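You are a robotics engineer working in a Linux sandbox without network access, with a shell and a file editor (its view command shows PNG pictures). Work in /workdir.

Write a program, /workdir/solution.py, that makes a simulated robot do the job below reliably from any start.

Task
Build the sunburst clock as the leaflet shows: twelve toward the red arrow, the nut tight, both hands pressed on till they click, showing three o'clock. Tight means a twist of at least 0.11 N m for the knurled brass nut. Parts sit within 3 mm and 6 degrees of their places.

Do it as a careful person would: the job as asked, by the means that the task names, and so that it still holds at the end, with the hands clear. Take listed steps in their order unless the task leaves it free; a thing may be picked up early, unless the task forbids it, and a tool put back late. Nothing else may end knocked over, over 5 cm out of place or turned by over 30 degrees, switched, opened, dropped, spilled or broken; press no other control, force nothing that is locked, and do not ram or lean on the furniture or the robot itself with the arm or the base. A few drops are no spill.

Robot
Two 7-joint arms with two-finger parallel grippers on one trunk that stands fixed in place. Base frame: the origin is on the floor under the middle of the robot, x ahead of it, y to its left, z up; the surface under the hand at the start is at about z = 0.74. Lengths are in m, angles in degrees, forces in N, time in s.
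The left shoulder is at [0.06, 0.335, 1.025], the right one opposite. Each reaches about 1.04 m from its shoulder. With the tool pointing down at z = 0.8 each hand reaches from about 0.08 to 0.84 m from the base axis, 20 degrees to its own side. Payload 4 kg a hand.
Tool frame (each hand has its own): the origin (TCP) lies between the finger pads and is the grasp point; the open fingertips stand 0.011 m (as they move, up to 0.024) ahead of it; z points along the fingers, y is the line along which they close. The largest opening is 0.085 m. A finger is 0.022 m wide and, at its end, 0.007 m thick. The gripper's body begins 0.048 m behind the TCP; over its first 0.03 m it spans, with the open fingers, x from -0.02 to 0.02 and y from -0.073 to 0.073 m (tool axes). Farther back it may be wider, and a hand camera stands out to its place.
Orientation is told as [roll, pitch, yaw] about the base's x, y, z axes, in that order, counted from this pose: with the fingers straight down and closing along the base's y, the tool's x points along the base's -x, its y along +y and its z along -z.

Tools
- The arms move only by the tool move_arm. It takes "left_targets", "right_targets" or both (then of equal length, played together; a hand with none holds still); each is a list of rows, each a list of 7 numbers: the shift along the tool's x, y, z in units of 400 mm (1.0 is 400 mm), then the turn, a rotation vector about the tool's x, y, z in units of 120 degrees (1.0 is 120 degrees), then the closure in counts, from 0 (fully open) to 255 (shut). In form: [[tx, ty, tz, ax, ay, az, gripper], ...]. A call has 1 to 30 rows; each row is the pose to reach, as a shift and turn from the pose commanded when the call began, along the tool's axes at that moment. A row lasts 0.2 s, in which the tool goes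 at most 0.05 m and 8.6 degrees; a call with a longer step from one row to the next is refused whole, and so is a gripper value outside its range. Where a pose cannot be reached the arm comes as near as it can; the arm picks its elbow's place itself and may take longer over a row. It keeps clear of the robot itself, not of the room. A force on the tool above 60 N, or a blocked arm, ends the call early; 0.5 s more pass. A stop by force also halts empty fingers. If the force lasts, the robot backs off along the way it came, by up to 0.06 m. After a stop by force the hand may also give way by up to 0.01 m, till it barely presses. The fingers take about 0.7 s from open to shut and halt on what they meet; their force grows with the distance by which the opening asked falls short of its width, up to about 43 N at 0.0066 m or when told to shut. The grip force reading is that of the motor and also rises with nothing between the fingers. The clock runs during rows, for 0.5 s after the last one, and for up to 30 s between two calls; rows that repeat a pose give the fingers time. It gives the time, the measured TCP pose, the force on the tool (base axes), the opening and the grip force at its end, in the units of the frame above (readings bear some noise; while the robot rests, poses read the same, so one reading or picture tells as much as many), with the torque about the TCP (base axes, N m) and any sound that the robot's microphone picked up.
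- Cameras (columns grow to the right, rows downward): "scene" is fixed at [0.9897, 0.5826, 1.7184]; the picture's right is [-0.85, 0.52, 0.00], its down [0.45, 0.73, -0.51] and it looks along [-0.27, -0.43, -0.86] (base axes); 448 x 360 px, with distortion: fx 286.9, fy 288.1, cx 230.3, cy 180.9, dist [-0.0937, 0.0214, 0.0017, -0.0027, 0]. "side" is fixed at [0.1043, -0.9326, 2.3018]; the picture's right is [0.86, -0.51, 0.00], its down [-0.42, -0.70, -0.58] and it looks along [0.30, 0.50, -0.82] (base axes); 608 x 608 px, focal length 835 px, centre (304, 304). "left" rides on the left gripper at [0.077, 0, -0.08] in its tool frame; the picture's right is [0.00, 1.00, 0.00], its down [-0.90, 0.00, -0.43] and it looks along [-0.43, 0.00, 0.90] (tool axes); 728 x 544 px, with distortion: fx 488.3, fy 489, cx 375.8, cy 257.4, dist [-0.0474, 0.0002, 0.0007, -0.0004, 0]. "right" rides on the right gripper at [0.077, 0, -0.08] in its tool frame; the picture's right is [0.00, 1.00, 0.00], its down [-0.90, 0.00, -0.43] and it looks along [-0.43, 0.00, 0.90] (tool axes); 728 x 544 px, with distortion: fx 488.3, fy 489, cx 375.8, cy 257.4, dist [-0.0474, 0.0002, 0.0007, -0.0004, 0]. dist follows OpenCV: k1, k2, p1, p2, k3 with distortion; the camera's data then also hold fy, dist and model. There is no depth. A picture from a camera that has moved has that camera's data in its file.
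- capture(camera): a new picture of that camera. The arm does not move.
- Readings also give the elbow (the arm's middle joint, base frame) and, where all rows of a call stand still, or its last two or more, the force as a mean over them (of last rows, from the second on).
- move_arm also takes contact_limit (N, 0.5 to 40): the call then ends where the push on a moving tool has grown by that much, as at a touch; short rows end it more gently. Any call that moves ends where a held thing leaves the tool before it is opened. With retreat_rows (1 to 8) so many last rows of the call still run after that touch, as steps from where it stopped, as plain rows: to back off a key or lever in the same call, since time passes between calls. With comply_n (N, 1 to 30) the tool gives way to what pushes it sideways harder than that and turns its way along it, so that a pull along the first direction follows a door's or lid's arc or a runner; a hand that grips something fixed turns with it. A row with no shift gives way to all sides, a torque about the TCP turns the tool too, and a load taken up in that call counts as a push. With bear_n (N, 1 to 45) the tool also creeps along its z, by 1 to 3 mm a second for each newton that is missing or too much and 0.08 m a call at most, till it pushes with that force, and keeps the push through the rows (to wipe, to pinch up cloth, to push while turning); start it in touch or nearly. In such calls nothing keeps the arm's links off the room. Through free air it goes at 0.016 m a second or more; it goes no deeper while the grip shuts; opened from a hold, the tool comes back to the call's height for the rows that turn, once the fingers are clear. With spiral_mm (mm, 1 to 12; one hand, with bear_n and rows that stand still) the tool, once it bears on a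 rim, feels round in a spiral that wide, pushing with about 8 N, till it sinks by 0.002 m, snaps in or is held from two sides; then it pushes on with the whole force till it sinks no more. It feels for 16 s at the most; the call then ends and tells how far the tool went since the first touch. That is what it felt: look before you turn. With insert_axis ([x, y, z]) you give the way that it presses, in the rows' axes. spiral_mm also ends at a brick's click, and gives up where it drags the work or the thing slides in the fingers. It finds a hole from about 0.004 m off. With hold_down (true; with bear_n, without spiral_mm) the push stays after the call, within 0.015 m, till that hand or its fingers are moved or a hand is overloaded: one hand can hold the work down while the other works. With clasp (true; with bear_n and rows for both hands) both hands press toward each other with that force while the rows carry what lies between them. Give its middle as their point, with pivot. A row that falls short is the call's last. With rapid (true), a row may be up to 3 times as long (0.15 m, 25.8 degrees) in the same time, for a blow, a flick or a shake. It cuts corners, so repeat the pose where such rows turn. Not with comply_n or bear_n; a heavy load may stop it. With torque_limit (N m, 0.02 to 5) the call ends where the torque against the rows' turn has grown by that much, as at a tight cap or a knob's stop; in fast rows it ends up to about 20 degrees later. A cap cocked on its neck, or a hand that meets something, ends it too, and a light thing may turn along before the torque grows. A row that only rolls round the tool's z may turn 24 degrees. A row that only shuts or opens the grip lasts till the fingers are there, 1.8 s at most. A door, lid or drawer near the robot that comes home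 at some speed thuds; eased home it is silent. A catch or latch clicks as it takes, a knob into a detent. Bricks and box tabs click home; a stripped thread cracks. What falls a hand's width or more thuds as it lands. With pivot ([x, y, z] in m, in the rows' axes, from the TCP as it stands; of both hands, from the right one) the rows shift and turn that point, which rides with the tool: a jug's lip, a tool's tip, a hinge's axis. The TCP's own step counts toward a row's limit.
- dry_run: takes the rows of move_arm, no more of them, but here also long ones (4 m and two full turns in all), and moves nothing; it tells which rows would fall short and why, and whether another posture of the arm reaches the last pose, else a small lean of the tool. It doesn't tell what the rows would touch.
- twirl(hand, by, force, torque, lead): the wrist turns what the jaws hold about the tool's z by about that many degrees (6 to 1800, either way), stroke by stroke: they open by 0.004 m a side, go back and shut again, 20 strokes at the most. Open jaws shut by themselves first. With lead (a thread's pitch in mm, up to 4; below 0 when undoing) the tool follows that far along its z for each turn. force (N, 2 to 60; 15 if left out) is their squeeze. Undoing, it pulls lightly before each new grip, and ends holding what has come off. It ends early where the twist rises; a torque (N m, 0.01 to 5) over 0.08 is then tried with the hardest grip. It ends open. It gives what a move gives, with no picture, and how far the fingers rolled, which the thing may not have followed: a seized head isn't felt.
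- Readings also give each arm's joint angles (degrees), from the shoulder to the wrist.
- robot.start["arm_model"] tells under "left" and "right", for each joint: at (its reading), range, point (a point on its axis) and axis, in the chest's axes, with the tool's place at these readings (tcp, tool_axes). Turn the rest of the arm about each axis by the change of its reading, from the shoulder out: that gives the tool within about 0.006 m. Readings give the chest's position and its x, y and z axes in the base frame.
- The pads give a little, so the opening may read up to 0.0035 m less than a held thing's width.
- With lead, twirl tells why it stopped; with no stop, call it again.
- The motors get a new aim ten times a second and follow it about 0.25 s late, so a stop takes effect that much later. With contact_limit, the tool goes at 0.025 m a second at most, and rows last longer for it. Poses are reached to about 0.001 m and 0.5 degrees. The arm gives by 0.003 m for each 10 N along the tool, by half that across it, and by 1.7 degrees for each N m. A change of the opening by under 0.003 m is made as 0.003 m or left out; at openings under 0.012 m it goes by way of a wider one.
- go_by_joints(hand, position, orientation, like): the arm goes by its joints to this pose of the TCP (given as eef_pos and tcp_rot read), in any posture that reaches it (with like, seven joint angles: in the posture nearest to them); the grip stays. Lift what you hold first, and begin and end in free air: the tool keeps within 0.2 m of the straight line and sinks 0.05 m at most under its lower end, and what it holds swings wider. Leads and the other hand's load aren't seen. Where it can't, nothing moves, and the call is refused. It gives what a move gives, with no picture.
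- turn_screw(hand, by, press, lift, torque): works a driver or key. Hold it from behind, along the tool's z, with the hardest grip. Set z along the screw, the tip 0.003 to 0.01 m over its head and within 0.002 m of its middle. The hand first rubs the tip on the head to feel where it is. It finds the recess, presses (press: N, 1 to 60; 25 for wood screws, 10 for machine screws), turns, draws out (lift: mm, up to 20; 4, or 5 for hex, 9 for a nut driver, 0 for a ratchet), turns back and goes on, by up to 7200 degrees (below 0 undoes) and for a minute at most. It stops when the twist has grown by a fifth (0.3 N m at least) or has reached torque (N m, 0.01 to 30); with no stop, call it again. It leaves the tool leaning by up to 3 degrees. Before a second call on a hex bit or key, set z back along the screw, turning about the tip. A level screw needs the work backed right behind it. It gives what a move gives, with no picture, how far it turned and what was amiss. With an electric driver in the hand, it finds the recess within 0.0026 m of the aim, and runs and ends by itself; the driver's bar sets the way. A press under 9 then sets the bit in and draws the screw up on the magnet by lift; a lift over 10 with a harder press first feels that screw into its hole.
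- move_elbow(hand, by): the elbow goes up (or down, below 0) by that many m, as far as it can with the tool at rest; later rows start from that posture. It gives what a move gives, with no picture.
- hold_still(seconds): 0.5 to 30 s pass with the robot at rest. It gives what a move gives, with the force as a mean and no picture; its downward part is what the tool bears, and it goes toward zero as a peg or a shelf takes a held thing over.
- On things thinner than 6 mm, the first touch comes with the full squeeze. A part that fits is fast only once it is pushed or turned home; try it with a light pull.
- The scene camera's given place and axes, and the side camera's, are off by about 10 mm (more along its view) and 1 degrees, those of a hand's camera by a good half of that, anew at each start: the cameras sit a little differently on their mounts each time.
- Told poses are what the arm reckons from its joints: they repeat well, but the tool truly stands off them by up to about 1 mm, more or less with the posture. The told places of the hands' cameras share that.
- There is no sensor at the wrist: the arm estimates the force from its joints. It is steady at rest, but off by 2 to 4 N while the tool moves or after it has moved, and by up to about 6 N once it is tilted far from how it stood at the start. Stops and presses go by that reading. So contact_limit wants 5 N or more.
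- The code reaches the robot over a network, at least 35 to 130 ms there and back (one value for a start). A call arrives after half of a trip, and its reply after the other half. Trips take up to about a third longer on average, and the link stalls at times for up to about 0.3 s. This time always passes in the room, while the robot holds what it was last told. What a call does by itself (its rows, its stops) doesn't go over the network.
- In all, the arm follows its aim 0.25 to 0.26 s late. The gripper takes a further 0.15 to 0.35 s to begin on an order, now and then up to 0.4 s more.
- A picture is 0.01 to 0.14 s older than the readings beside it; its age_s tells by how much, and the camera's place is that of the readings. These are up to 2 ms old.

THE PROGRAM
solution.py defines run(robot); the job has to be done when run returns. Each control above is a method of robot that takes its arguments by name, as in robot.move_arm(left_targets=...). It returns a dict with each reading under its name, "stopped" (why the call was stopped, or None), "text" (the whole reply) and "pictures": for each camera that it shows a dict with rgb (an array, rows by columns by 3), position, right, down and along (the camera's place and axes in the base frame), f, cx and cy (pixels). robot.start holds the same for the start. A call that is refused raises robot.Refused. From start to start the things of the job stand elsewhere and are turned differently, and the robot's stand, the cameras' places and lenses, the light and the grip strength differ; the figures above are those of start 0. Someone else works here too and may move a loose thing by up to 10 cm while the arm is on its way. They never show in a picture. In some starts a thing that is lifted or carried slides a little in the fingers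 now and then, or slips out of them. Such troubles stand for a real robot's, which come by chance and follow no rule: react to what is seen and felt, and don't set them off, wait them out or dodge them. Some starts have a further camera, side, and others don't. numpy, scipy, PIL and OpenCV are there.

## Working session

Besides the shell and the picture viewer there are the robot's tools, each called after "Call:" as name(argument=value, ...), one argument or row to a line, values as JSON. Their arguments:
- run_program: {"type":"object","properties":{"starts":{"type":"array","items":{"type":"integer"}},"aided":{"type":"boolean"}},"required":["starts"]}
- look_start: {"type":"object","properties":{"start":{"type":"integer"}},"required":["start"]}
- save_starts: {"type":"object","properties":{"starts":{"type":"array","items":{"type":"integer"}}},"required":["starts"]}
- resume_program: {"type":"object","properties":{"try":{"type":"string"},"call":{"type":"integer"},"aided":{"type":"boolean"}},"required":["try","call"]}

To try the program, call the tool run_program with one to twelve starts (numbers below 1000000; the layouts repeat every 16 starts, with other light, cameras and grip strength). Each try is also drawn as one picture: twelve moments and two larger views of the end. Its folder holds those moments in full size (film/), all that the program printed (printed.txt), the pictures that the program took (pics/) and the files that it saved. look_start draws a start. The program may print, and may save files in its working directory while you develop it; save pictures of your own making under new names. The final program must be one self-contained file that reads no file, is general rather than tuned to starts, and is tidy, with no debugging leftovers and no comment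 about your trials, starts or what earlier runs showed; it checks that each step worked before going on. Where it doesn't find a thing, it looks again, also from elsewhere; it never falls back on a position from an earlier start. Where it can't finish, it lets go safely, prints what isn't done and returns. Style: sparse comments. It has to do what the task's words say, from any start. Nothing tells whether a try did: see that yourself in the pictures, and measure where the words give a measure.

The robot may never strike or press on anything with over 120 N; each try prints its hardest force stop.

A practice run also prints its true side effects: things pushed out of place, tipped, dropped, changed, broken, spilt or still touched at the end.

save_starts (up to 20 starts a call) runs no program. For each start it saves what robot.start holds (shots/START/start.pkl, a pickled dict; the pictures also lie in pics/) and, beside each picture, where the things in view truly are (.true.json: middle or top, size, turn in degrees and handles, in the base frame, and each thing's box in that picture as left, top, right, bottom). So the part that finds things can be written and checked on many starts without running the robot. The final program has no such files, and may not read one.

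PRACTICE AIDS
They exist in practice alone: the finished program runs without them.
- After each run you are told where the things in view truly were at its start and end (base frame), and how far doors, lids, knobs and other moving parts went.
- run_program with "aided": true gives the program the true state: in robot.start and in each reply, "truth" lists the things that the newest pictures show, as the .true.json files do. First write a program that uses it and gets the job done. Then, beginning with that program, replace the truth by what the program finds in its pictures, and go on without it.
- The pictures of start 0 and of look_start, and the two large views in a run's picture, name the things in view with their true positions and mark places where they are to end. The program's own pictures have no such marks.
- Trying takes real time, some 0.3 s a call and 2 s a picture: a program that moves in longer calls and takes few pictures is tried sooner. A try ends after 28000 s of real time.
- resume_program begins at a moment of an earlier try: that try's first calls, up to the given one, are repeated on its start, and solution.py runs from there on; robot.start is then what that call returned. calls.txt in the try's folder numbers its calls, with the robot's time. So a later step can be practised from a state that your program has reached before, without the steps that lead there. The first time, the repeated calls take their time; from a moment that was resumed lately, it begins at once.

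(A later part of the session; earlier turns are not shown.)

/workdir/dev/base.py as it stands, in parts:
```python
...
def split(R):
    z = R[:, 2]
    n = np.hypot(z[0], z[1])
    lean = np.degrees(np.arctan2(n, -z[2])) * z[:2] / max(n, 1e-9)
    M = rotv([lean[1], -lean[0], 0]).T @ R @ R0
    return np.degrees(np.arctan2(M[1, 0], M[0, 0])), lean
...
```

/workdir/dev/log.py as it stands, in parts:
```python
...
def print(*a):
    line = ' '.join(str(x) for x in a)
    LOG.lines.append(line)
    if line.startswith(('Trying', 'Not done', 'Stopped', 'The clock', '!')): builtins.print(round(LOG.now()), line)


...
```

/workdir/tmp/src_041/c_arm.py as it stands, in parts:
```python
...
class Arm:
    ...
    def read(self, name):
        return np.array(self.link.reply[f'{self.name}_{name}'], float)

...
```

Call:
run_program(
  starts=[1000,1001,1002,1004,1005,1007],
  aided=true,
)

```text
start 1000: the program ran to its end; ended at 1036 s after 457 calls; force stops 0; side effects: none; picture: runs/049_start1000/film.png
truly, at the start (base frame, m): long gold ray middle [0.606, 0.38, 0.758], turned -92.0 degrees; long gold ray middle [0.605, 0.328, 0.758], turned -92.0 degrees; long gold ray middle [0.603, 0.276, 0.758], turned -92.0 degrees; long gold ray middle [0.602, 0.224, 0.758], turned -92.0 degrees; short brown ray middle [0.544, -0.204, 0.758], turned -60.0 degrees; short brown ray middle [0.57, -0.249, 0.758], turned -60.0 degrees; short brown ray middle [0.595, -0.294, 0.758], turned -60.0 degrees; short brown ray middle [0.621, -0.34, 0.758], turned -60.0 degrees; clock dial middle [0.82, 0.216, 0.747], turned 146.0 degrees; plaited bezel middle [0.781, -0.202, 0.746], turned -41.0 degrees; knurled brass nut middle [0.785, 0.46, 0.744],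 turned 77.0 degrees; short red hand middle [0.612, -0.071, 0.744], turned 104.0 degrees; long black hand middle [0.714, -0.348, 0.744], turned 39.0 degrees; ray rest middle [0.601, 0.302, 0.749], turned -92.0 degrees; ray rest middle [0.58, -0.273, 0.749], turned -60.0 degrees; clock hub middle [0.695, 0.05, 0.778], turned -90.0 degrees
truly, at the end (base frame, m): long gold ray middle [0.794, 0.049, 0.766], turned -89.0 degrees; long gold ray middle [0.597, 0.05, 0.765], turned 91.0 degrees; long gold ray middle [0.764, 0.164, 0.747], turned -104.0 degrees; long gold ray middle [0.725, 0.109, 0.747], turned 86.0 degrees; short brown ray middle [0.544, -0.204, 0.758], turned -60.0 degrees; short brown ray middle [0.57, -0.249, 0.758], turned -60.0 degrees; short brown ray middle [0.595, -0.294, 0.758], turned -60.0 degrees; short brown ray middle [0.621, -0.34, 0.758], turned -60.0 degrees; clock dial middle [0.82, 0.216, 0.747], turned 146.0 degrees; plaited bezel middle [0.781, -0.202, 0.746], turned -41.0 degrees; knurled brass nut middle [0.785, 0.46, 0.744], turned 77.0 degrees; short red hand middle [0.568, -0.091, 0.744], turned 70.0 degrees; long black hand middle [0.714, -0.348, 0.744], turned 39.0 degrees; ray rest middle [0.6, 0.304, 0.749], turned -91.0 degrees; ray rest middle [0.58, -0.273, 0.749], turned -60.0 degrees
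118 Trying again: a part slipped from the fingers (short red hand)
174 ! drop long [758. 104. 810.] row 5
176 Trying again: a part slipped from the fingers (long gold rays)
199 !   true [725 109 747] 86.0 [ 16  16 113] seen [724 114 755]
228 ! drop long [806.  74. 810.] row 8
230 Trying again: a part slipped from the fingers (long gold rays)
328 !   true [725 109 747] 86.0 [ 16  16 113] seen [784 161 747]
383 Trying again: a ray missed its hole
423 !   true [725 109 747] 86.0 [ 16  16 113] seen [725 114 755]
533 Trying again: a part slipped from the fingers (long gold rays)
629 !   true [725 109 747] 86.0 [ 16  16 113] seen [763 164 747]
669 Trying again: a part is not where it was (long gold rays)
759 !   true [725 109 747] 86.0 [ 16  16 113] seen [725 115 756]
759 Trying again: a part is out of reach (long gold rays)
887 !   true [725 109 747] 86.0 [ 16  16 113] seen
887 Trying again: a part was not found (long gold rays)
1009 !   true [725 109 747] 86.0 [ 16  16 113] seen
1009 Stopped: a part was not found (long gold rays)
1036 Not done: long gold rays: not in place; short brown rays: not in place; dial: not in place; bezel: not in place; nut: not in place; short red hand: not in place; long black hand: not in place

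start 1001: the program ran to its end; ended at 500 s after 263 calls; force stops 0; side effects: none; picture: runs/049_start1001/film.png
truly, at the start (base frame, m): long gold ray middle [0.627, 0.392, 0.758], turned -103.0 degrees; long gold ray middle [0.615, 0.342, 0.758], turned -103.0 degrees; long gold ray middle [0.603, 0.291, 0.758], turned -103.0 degrees; long gold ray middle [0.591, 0.241, 0.758], turned -103.0 degrees; short brown ray middle [0.533, -0.101, 0.758], turned -90.0 degrees; short brown ray middle [0.533, -0.153, 0.758], turned -90.0 degrees; short brown ray middle [0.532, -0.205, 0.758], turned -90.0 degrees; short brown ray middle [0.532, -0.257, 0.758], turned -90.0 degrees; clock dial middle [0.793, 0.206, 0.747], turned -171.0 degrees; plaited bezel middle [0.773, -0.174, 0.746], turned -61.0 degrees; knurled brass nut middle [0.829, 0.298, 0.744], turned 89.0 degrees; short red hand middle [0.524, -0.031, 0.744], turned 102.0 degrees; long black hand middle [0.629, -0.432, 0.744], turned -118.0 degrees; ray rest middle [0.53, -0.179, 0.749], turned -90.0 degrees; ray rest middle [0.607, 0.317, 0.749], turned -103.0 degrees; clock hub middle [0.695, 0.05, 0.778], turned -90.0 degrees
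truly, at the end (base frame, m): long gold ray middle [0.627, 0.392, 0.757], turned -103.0 degrees; long gold ray middle [0.615, 0.341, 0.757], turned -103.0 degrees; long gold ray middle [0.829, 0.055, 0.747], turned -89.0 degrees; long gold ray middle [0.829, 0.03, 0.747], turned 87.0 degrees; short brown ray middle [0.533, -0.101, 0.758], turned -90.0 degrees; short brown ray middle [0.533, -0.153, 0.758], turned -90.0 degrees; short brown ray middle [0.532, -0.205, 0.758], turned -90.0 degrees; short brown ray middle [0.532, -0.257, 0.758], turned -90.0 degrees; clock dial middle [0.75, 0.339, 0.747], turned -171.0 degrees; plaited bezel middle [0.773, -0.174, 0.746], turned -61.0 degrees; knurled brass nut middle [0.829, 0.298, 0.744], turned 89.0 degrees; short red hand middle [0.524, -0.031, 0.744], turned 102.0 degrees; long black hand middle [0.629, -0.432, 0.744], turned -118.0 degrees; ray rest middle [0.606, 0.317, 0.749], turned -103.0 degrees
141 ! drop long [828.  55. 800.] row 2
142 Trying again: a part slipped from the fingers (long gold rays)
166 !   true [829  30 747] 87.0 [ 16  16 113] seen [831  30 747]
197 ! drop long [828.  54. 798.] row 1
198 Trying again: a part slipped from the fingers (long gold rays)
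223 !   true [829  55 747] -89.0 [ 16  16 113] seen [830  30 747]
247 Trying again: the grip missed (long gold rays)
272 !   true [829  55 747] -89.0 [ 16  16 113] seen [831  30 747]
297 Trying again: the grip missed (long gold rays)
321 !   true [829  55 747] -89.0 [ 16  16 113] seen [831  30 747]
346 Trying again: the grip missed (long gold rays)
370 !   true [829  55 747] -89.0 [ 16  16 113] seen [831  30 747]
394 Trying again: the grip missed (long gold rays)
421 !   true [829  55 747] -89.0 [ 16  16 113] seen [829  31 747]
444 Trying again: the grip missed (long gold rays)
466 !   true [829  55 747] -89.0 [ 16  16 113] seen [830  30 747]
491 Stopped: the grip missed (long gold rays)
500 Not done: long gold rays: not home; long gold rays: not in place; short brown rays: not in place; dial: not in place; bezel: not in place; nut: not in place; short red hand: not in place; long black hand: not in place

start 1002: the program ran to its end; ended at 858 s after 469 calls; force stops 0; side effects: none; picture: runs/049_start1002/film.png
truly, at the start (base frame, m): long gold ray middle [0.656, 0.345, 0.758], turned -97.0 degrees; long gold ray middle [0.649, 0.293, 0.758], turned -97.0 degrees; long gold ray middle [0.643, 0.242, 0.758], turned -97.0 degrees; long gold ray middle [0.637, 0.19, 0.758], turned -97.0 degrees; short brown ray middle [0.568, -0.275, 0.758], turned -91.0 degrees; short brown ray middle [0.568, -0.327, 0.758], turned -91.0 degrees; short brown ray middle [0.567, -0.379, 0.758], turned -91.0 degrees; short brown ray middle [0.566, -0.431, 0.758], turned -91.0 degrees; clock dial middle [0.867, 0.168, 0.747], turned 164.0 degrees; plaited bezel middle [0.743, -0.273, 0.746], turned 9.0 degrees; knurled brass nut middle [0.816,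 0.04, 0.744], turned 41.0 degrees; short red hand middle [0.613, -0.492, 0.744], turned 145.0 degrees; long black hand middle [0.585, -0.189, 0.744], turned 34.0 degrees; ray rest middle [0.565, -0.353, 0.749], turned -91.0 degrees; ray rest middle [0.644, 0.268, 0.749], turned -97.0 degrees; clock hub middle [0.695, -0.05, 0.778], turned -90.0 degrees
truly, at the end (base frame, m): long gold ray middle [0.695, -0.15, 0.766], turned 179.0 degrees; long gold ray middle [0.793, -0.049, 0.766], turned -87.0 degrees; long gold ray middle [0.694, 0.048, 0.764], turned 180.0 degrees; long gold ray middle [0.595, -0.052, 0.765], turned -94.0 degrees; short brown ray middle [0.752, 0.008, 0.766], turned -44.0 degrees; short brown ray middle [0.616, -0.137, 0.747], turned 131.0 degrees; short brown ray middle [0.567, -0.379, 0.757], turned -91.0 degrees; short brown ray middle [0.566, -0.431, 0.757], turned -91.0 degrees; clock dial middle [0.867, 0.168, 0.747], turned 164.0 degrees; plaited bezel middle [0.736, -0.456, 0.746], turned 9.0 degrees; knurled brass nut middle [0.816, 0.04, 0.744], turned 41.0 degrees; short red hand middle [0.613, -0.492, 0.744], turned 145.0 degrees; long black hand middle [0.585, -0.189, 0.744], turned 34.0 degrees; ray rest middle [0.564, -0.354, 0.749], turned -91.0 degrees; ray rest middle [0.643, 0.267, 0.749], turned -97.0 degrees
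142 ! drop long [686. 124. 810.] row 1
143 Trying again: a part slipped from the fingers (long gold rays)
169 !   true [631 116 747] 77.0 [ 16  16 113] seen [629 117 746]
202 ! drop long [686. 172. 808.] row 1
203 Trying again: a part slipped from the fingers (long gold rays)
226 !   true [649 204 757] 83.0 [ 16  16 113] seen [645 205 752]
440 ! drop short [ 611. -135.  799.] row 2
441 Trying again: a part slipped from the fingers (short brown rays)
472 !   true [ 616 -137  747] 131.0 [16 16 81] seen [ 565 -379  757]
496 Trying again: the grip missed (short brown rays)
531 !   true [ 616 -137  747] 131.0 [16 16 81] seen [ 565 -379  757]
554 Trying again: the grip missed (short brown rays)
589 !   true [ 616 -137  747] 131.0 [16 16 81] seen [ 565 -379  757]
613 Trying again: the grip missed (short brown rays)
649 !   true [ 616 -137  747] 131.0 [16 16 81] seen [ 565 -379  757]
674 Trying again: the grip missed (short brown rays)
709 !   true [ 616 -137  747] 131.0 [16 16 81] seen [ 565 -379  757]
734 Trying again: the grip missed (short brown rays)
770 !   true [ 616 -137  747] 131.0 [16 16 81] seen [ 566 -379  757]
793 Trying again: the grip missed (short brown rays)
826 !   true [ 616 -137  747] 131.0 [16 16 81] seen [ 565 -379  757]
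850 Stopped: the grip missed (short brown rays)
858 Not done: short brown rays: not in place; short brown rays: not home; dial: not in place; bezel: not in place; nut: not in place; short red hand: not in place; long black hand: not in place

start 1004: the program ran to its end; ended at 588 s after 303 calls; force stops 0; side effects: none; picture: runs/049_start1004/film.png
truly, at the start (base frame, m): long gold ray middle [0.632, 0.383, 0.758], turned -101.0 degrees; long gold ray middle [0.622, 0.332, 0.758], turned -101.0 degrees; long gold ray middle [0.613, 0.28, 0.758], turned -101.0 degrees; long gold ray middle [0.603, 0.229, 0.758], turned -101.0 degrees; short brown ray middle [0.551, -0.223, 0.758], turned -87.0 degrees; short brown ray middle [0.554, -0.274, 0.758], turned -87.0 degrees; short brown ray middle [0.557, -0.326, 0.758], turned -87.0 degrees; short brown ray middle [0.56, -0.378, 0.758], turned -87.0 degrees; clock dial middle [0.838, 0.347, 0.747], turned 176.0 degrees; plaited bezel middle [0.749, -0.224, 0.746], turned -72.0 degrees; knurled brass nut middle [0.862, 0.456, 0.744], turned -154.0 degrees; short red hand middle [0.569, -0.017, 0.744], turned -132.0 degrees; long black hand middle [0.705, -0.056, 0.744], turned -111.0 degrees; ray rest middle [0.553, -0.301, 0.749], turned -87.0 degrees; ray rest middle [0.615, 0.306, 0.749], turned -101.0 degrees; clock hub middle [0.695, 0.05, 0.778], turned -90.0 degrees
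truly, at the end (base frame, m): long gold ray middle [0.631, 0.382, 0.757], turned -101.0 degrees; long gold ray middle [0.696, -0.082, 0.747], turned -179.0 degrees; long gold ray middle [0.597, 0.05, 0.765], turned 90.0 degrees; long gold ray middle [0.794, 0.05, 0.766], turned -89.0 degrees; short brown ray middle [0.551, -0.223, 0.758], turned -87.0 degrees; short brown ray middle [0.554, -0.274, 0.758], turned -87.0 degrees; short brown ray middle [0.557, -0.326, 0.758], turned -87.0 degrees; short brown ray middle [0.56, -0.378, 0.758], turned -87.0 degrees; clock dial middle [0.838, 0.347, 0.747], turned 176.0 degrees; plaited bezel middle [0.749, -0.224, 0.746], turned -72.0 degrees; knurled brass nut middle [0.862, 0.456, 0.744], turned -154.0 degrees; short red hand middle [0.569, -0.017, 0.744], turned -132.0 degrees; long black hand middle [0.561, -0.126, 0.744], turned -92.0 degrees; ray rest middle [0.553, -0.301, 0.749], turned -87.0 degrees; ray rest middle [0.615, 0.307, 0.749], turned -101.0 degrees
198 ! drop long [591. 185. 811.] row 7
200 Trying again: a part slipped from the fingers (long gold rays)
224 !   true [596 211 753] -154.0 [ 16  16 113] seen [595 211 752]
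294 ! drop long [692. -85. 799.] row 2
296 Trying again: a part slipped from the fingers (long gold rays)
320 !   true [696 -82 747] -179.0 [ 16  16 113] seen [631 381 757]
338 Trying again: the grip missed (long gold rays)
370 !   true [696 -82 747] -179.0 [ 16  16 113] seen [631 381 757]
387 Trying again: the grip missed (long gold rays)
416 !   true [696 -82 747] -179.0 [ 16  16 113] seen [632 381 757]
435 Trying again: the grip missed (long gold rays)
465 !   true [696 -82 747] -179.0 [ 16  16 113] seen [631 381 757]
484 Trying again: the grip missed (long gold rays)
514 !   true [696 -82 747] -179.0 [ 16  16 113] seen [631 382 757]
531 Trying again: the grip missed (long gold rays)
562 !   true [696 -82 747] -179.0 [ 16  16 113] seen [631 381 757]
580 Stopped: the grip missed (long gold rays)
587 Not done: long gold rays: not in place; long gold rays: not home; short brown rays: not in place; dial: not in place; bezel: not in place; nut: not in place; short red hand: not in place; long black hand: not in place

start 1005: the program ran to its end; ended at 1950 s after 986 calls; force stops 0; side effects: none; picture: runs/049_start1005/film.png
truly, at the start (base frame, m): long gold ray middle [0.621, 0.37, 0.758], turned -87.0 degrees; long gold ray middle [0.624, 0.318, 0.758], turned -87.0 degrees; long gold ray middle [0.627, 0.266, 0.758], turned -87.0 degrees; long gold ray middle [0.63, 0.214, 0.758], turned -87.0 degrees; short brown ray middle [0.579, -0.062, 0.758], turned -80.0 degrees; short brown ray middle [0.588, -0.114, 0.758], turned -80.0 degrees; short brown ray middle [0.597, -0.165, 0.758], turned -80.0 degrees; short brown ray middle [0.606, -0.216, 0.758], turned -80.0 degrees; clock dial middle [0.789, 0.214, 0.747], turned 122.0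 degrees; plaited bezel middle [0.788, -0.199, 0.746], turned -150.0 degrees; knurled brass nut middle [0.575, 0.469, 0.744], turned 101.0 degrees; short red hand middle [0.673, -0.463, 0.744], turned 35.0 degrees; long black hand middle [0.8, -0.359, 0.744], turned -26.0 degrees; ray rest middle [0.623, 0.291, 0.749], turned -87.0 degrees; ray rest middle [0.59, -0.14, 0.749], turned -80.0 degrees; clock hub middle [0.695, 0.05, 0.778], turned -90.0 degrees
truly, at the end (base frame, m): long gold ray middle [0.696, 0.148, 0.764], turned 172.0 degrees; long gold ray middle [0.695, -0.057, 0.765], turned 179.0 degrees; long gold ray middle [0.597, 0.048, 0.765], turned 92.0 degrees; long gold ray middle [0.795, 0.049, 0.766], turned -90.0 degrees; short brown ray middle [0.755, -0.01, 0.765], turned -137.0 degrees; short brown ray middle [0.637, 0.107, 0.767], turned 45.0 degrees; short brown ray middle [0.755, 0.108, 0.766], turned -47.0 degrees; short brown ray middle [0.637, -0.01, 0.765], turned 133.0 degrees; clock dial middle [0.696, 0.049, 0.784], turned -90.0 degrees; plaited bezel middle [0.696, 0.049, 0.784], turned -56.0 degrees; knurled brass nut middle [0.696, 0.049, 0.795], turned -50.0 degrees; short red hand middle [0.696, 0.036, 0.805], turned -89.0 degrees; long black hand middle [0.724, 0.054, 0.787], turned 113.0 degrees; ray rest middle [0.621, 0.29, 0.749], turned -87.0 degrees
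148 ! drop long [579. 117. 813.] row 14
150 Trying again: a part slipped from the fingers (long gold rays)
174 !   true [587 134 747] 156.0 [ 16  16 113] seen [587 135 748]
245 ! drop long [648. 199. 849.] row 4
246 Trying again: a part slipped from the fingers (long gold rays)
268 !   true [647 256 756] 72.0 [ 16  16 113] seen [644 255 752]
560 ! drop bezel [650.  -9. 854.] row 6
561 Trying again: a part slipped from the fingers (bezel)
588 !   true [739 -45 775] -149.0 [139 139  12] seen [732 -45 779]
605 Trying again: the grip missed (bezel)
706 !   true [748 -38 772] -147.0 [139 139  12] seen [740 -38 779]
776 Trying again: a part slipped from the fingers (bezel)
877 !   true [680  58 787] -138.0 [139 139  12] seen
949 ! drop nut [594. 403. 791.] row 1
950 Trying again: a part slipped from the fingers (nut)
974 !   true [580 454 744] 99.0 [24 24  8] seen [581 455 741]
1000 ! drop nut [647. 219. 826.] row 16
1002 Trying again: a part slipped from the fingers (nut)
1024 !   true [641 237 748] -33.0 [24 24  8] seen [644 237 746]
1314 ! drop black [695.  49. 860.] row 15
1316 Trying again: a part slipped from the fingers (long black hand)
1369 !   true [724  54 787] 113.0 [14 58  8] seen [ 474 -317  741]
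1388 Trying again: a part is not where it was (long black hand)
1442 !   true [724  54 787] 113.0 [14 58  8] seen [676 -17 751]
1442 Trying again: a part is out of reach (long black hand)
1509 !   true [724  54 787] 113.0 [14 58  8] seen [ 474 -308  741]
1539 Trying again: a part is not where it was (long black hand)
1623 !   true [724  54 787] 113.0 [14 58  8] seen [710 -60 741]
1623 Trying again: a part is out of reach (long black hand)
1728 !   true [724  54 787] 113.0 [14 58  8] seen
1728 Trying again: a part was not found (long black hand)
1832 !   true [724  54 787] 113.0 [14 58  8] seen
1832 Trying again: a part was not found (long black hand)
1932 !   true [724  54 787] 113.0 [14 58  8] seen
1932 Stopped: a part was not found (long black hand)
1950 Not done: long gold rays: not home; long black hand: not in place

start 1007: the program ran to its end; ended at 1809 s after 905 calls; force stops 0; side effects: none; picture: runs/049_start1007/film.png
truly, at the start (base frame, m): long gold ray middle [0.556, 0.405, 0.758], turned -80.0 degrees; long gold ray middle [0.565, 0.354, 0.758], turned -80.0 degrees; long gold ray middle [0.574, 0.302, 0.758], turned -80.0 degrees; long gold ray middle [0.583, 0.251, 0.758], turned -80.0 degrees; short brown ray middle [0.534, -0.173, 0.758], turned -90.0 degrees; short brown ray middle [0.533, -0.225, 0.758], turned -90.0 degrees; short brown ray middle [0.533, -0.277, 0.758], turned -90.0 degrees; short brown ray middle [0.532, -0.329, 0.758], turned -90.0 degrees; clock dial middle [0.762, 0.244, 0.747], turned 10.0 degrees; plaited bezel middle [0.783, -0.178, 0.746], turned 60.0 degrees; knurled brass nut middle [0.591, -0.024, 0.744], turned 91.0 degrees; short red hand middle [0.567, -0.098, 0.744], turned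 122.0 degrees; long black hand middle [0.636, -0.35, 0.744], turned -10.0 degrees; ray rest middle [0.567, 0.327, 0.749], turned -80.0 degrees; clock hub middle [0.695, 0.0, 0.778], turned -90.0 degrees; ray rest middle [0.53, -0.251, 0.749], turned -90.0 degrees
truly, at the end (base frame, m): long gold ray middle [0.596, -0.002, 0.765], turned 91.0 degrees; long gold ray middle [0.693, 0.099, 0.764], turned 180.0 degrees; long gold ray middle [0.697, -0.101, 0.766], turned -179.0 degrees; long gold ray middle [0.794, 0.002, 0.766], turned -87.0 degrees; short brown ray middle [0.755, -0.058, 0.765], turned -131.0 degrees; short brown ray middle [0.754, 0.059, 0.766], turned -40.0 degrees; short brown ray middle [0.636, 0.057, 0.767], turned 46.0 degrees; short brown ray middle [0.638, -0.06, 0.765], turned 138.0 degrees; clock dial middle [0.733, 0.125, 0.763], turned -35.0 degrees; plaited bezel middle [0.75, -0.351, 0.746], turned 61.0 degrees; knurled brass nut middle [0.54, 0.16, 0.744], turned 90.0 degrees; short red hand middle [0.567, -0.098, 0.744], turned 122.0 degrees; long black hand middle [0.636, -0.35, 0.744], turned -10.0 degrees; ray rest middle [0.566, 0.328, 0.749], turned -80.0 degrees; ray rest middle [0.53, -0.252, 0.749], turned -91.0 degrees
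215 ! drop long [575. 265. 812.] row 1
216 Trying again: a part slipped from the fingers (long gold rays)
242 !   true [574 291 762] -87.0 [ 16  16 113] seen [569 293 754]
270 ! drop long [565. 236. 812.] row 6
272 Trying again: a part slipped from the fingers (long gold rays)
327 !   true [549 246 762] 32.0 [ 16  16 113] seen [547 246 757]
588 ! drop short [636. -89. 853.] row 4
589 Trying again: a part slipped from the fingers (short brown rays)
613 !   true [ 603 -129  747] -74.0 [16 16 81] seen [ 601 -130  746]
640 ! drop short [ 608. -128.  851.] row 2
642 Trying again: a part slipped from the fingers (short brown rays)
664 !   true [ 602 -127  747] -74.0 [16 16 81] seen [ 600 -127  746]
820 ! drop dial [720.  92. 850.] row 6
821 Trying again: a part slipped from the fingers (dial)
921 !   true [732 131 763] -38.0 [112 112  13] seen [740 126 740]
964 Trying again: the fingers met something on the way down
1062 !   true [732 129 763] -37.0 [112 112  13] seen [740 124 740]
1102 Trying again: the fingers met something on the way down
1199 !   true [733 127 763] -37.0 [112 112  13] seen [741 122 740]
1241 Trying again: the fingers met something on the way down
1342 !   true [733 127 763] -36.0 [112 112  13] seen [741 122 740]
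1380 Trying again: the fingers met something on the way down
1478 !   true [734 124 763] -37.0 [112 112  13] seen [742 119 740]
1518 Trying again: the fingers met something on the way down
1618 !   true [734 124 763] -36.0 [112 112  13] seen [742 119 740]
1658 Trying again: the fingers met something on the way down
1758 !   true [733 125 763] -36.0 [112 112  13] seen [741 120 740]
1799 Stopped: the fingers met something on the way down
1808 Not done: long gold rays: not in place; dial: not in place; bezel: not in place; nut: not in place; short red hand: not in place; long black hand: not in place
```

```bash
cd /workdir
cat > tmp/t.py <<'EOF'
import glob,re
n=0
for f in sorted(glob.glob('/workdir/runs/0[234]*_start*/log.txt')):
    run=f.split('/')[-2]
    if run[:3] not in('025','031','034','041','044','048','049'): continue
    L=[l for l in open(f).read().split('\n') if 'shot' not in l]; n+=1
    for i,l in enumerate(L):
        if 'Trying again: a part sli' in l and not any('! drop' in x for x in L[i-4:i]):
            take=[x for x in L[:i] if ' take ' in x][-1]; j=max(k for k in range(i) if ' take ' in L[k])
            go=[x for x in L[j:i] if ' go ' in x]; aside='aside' if 'put_aside' in L[j-1] else ''
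            kind=take.split()[2]; stock=[x for x in L[i:] if 'stock' in x][:1]
            print(run,l[21:28],aside,re.sub(r' +',' ',take[5:]).rsplit(' ',1)[0],re.sub(r' +',' ',go[0]).split('] [')[0][5:] if go else '','->',re.findall(kind+r'(\[[^\]]*\])',stock[0]) if stock and kind not in('long','short') else '')
print(n)
EOF
python3 tmp/t.py
```

```text
025_start100 slipped  take black r c11 [ 769 -331 740] right [696. 150. 856.] 34 18 miss [ 259.5 -182.2 26.3 -> ['[ 748 -211  740]']
025_start103 slipped  take bezel r c0 [ 760 -410 740] right [ 703. -384. 852.] -114 0 miss [-0.1 0.1 -4.7 -> ['[ 759 -411  740]']
031_start107 slid in  take short l c29 [ 591 -236 757]  -> 
031_start125 slipped  take red r c6 [ 661 -470 741]  -> []
031_start130 slid in  take red r c16 [868 -6 740]  -> ['[ 736 -185  740]']
041_start154 slipped  take long r c23 [636 190 757] right [825. -52. 810.] -1 21 miss [57. 67.5 13.2 -> 
041_start156 slid in  take black l c3 [ 540 -125 740]  -> ['[ 538 -125  740]']
044_start165 slid in  take short l c28 [ 590 -183 747]  -> 
044_start167 slipped  take bezel r c0 [ 760 -410 740] right [ 704. -436. 852.] -65 0 miss [-0.5 -0.6 0.2 -> ['[ 758 -411  740]']
044_start167 slipped  take black r c5 [ 750 -215 740] right [693. 48. 857.] 30 9 miss [165.3 -69.9 -29.8 -> ['[ 743 -171  740]']
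044_start171 slipped  take bezel r c10 [ 873 -142 741] right [686. 169. 856.] 65 19 miss [ 0.4 0.3 -1.4 -> ['[653 -75 746]']
048_start1048 slid in  take nut l c1 [786 460 740]  -> ['[750 311 740]']
048_start165 slipped  take short r c36 [ 594 -341 759] right [658. 130. 812.] 137 21 miss [ 195.4 -290.1 136.  -> 
048_start173 slipped  take nut l c0 [574 469 740] left [696. 48. 855.] -65 0 miss [143.4 18.2 -27.  -> ['[ 958 -610  740]']
048_start176 slipped  take dial l c7 [871 426 740] left [694. -1. 860.] 51 18 miss [-215.6 278.1 -106.9 -> ['[859 384 740]']
049_start1000 slipped aside take red l c19 [613 -84 740] eft [ 540. -110. 780.] 54 0 miss [0.5 0.1 1.  -> ['[ 561 -104  740]']
049_start1000 slipped  take long l c53 [785 161 747] eft [767. 164. 853.] -12 12 miss [ 0.4 -0.5 -0.3 -> 
049_start1005 slipped  take bezel r c0 [740 -38 779]  -> []
46
```

```bash
cd /workdir && cat dev/build.sh && wc -l src/*.py && ls tmp | head -80 && ls -d runs/* 2>/dev/null | tail -5; ls
```

```text
#!/bin/sh
cd /workdir
SRC="src/a_geom.py src/b_view.py src/c_arm.py src/d_bench.py src/e_job.py"
case "$1" in
 final) cat $SRC > solution.py;;
 log) cat $SRC dev/log.py > solution.py;;
 *) cat $SRC dev/log.py "$1" > solution.py;;
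esac
python3 -m py_compile solution.py && wc -l solution.py
  270 src/a_geom.py
  264 src/b_view.py
  167 src/c_arm.py
  188 src/d_bench.py
  659 src/e_job.py
 1548 total
a.png
b.png
c1.png
c1.py
c2.py
c3.py
c4.py
c5.png
c5.py
c6.png
c6.py
c7.png
c7.py
c8.png
c8.py
creep.py
e1.py
e2.py
e3.py
e4.py
e5.py
e6.py
e7.py
ed.py
ed1.py
end.py
g1.txt
g2.txt
h1.py
o1.txt
o2.txt
p1.py
p1.txt
p2.py
p2.txt
p3.py
p4.py
p5.py
p6.py
p7.py
p8.py
peek.py
src_025
src_031
src_041
stats.pkl
t.py
t2.py
x.py
x1.py
x2.py
x3.py
x4.py
x5.py
xx.py
runs/049_start1001
runs/049_start1002
runs/049_start1004
runs/049_start1005
runs/049_start1007
__pycache__
dev
pics
runs
shots
solution.py
src
start0
tmp
v
```

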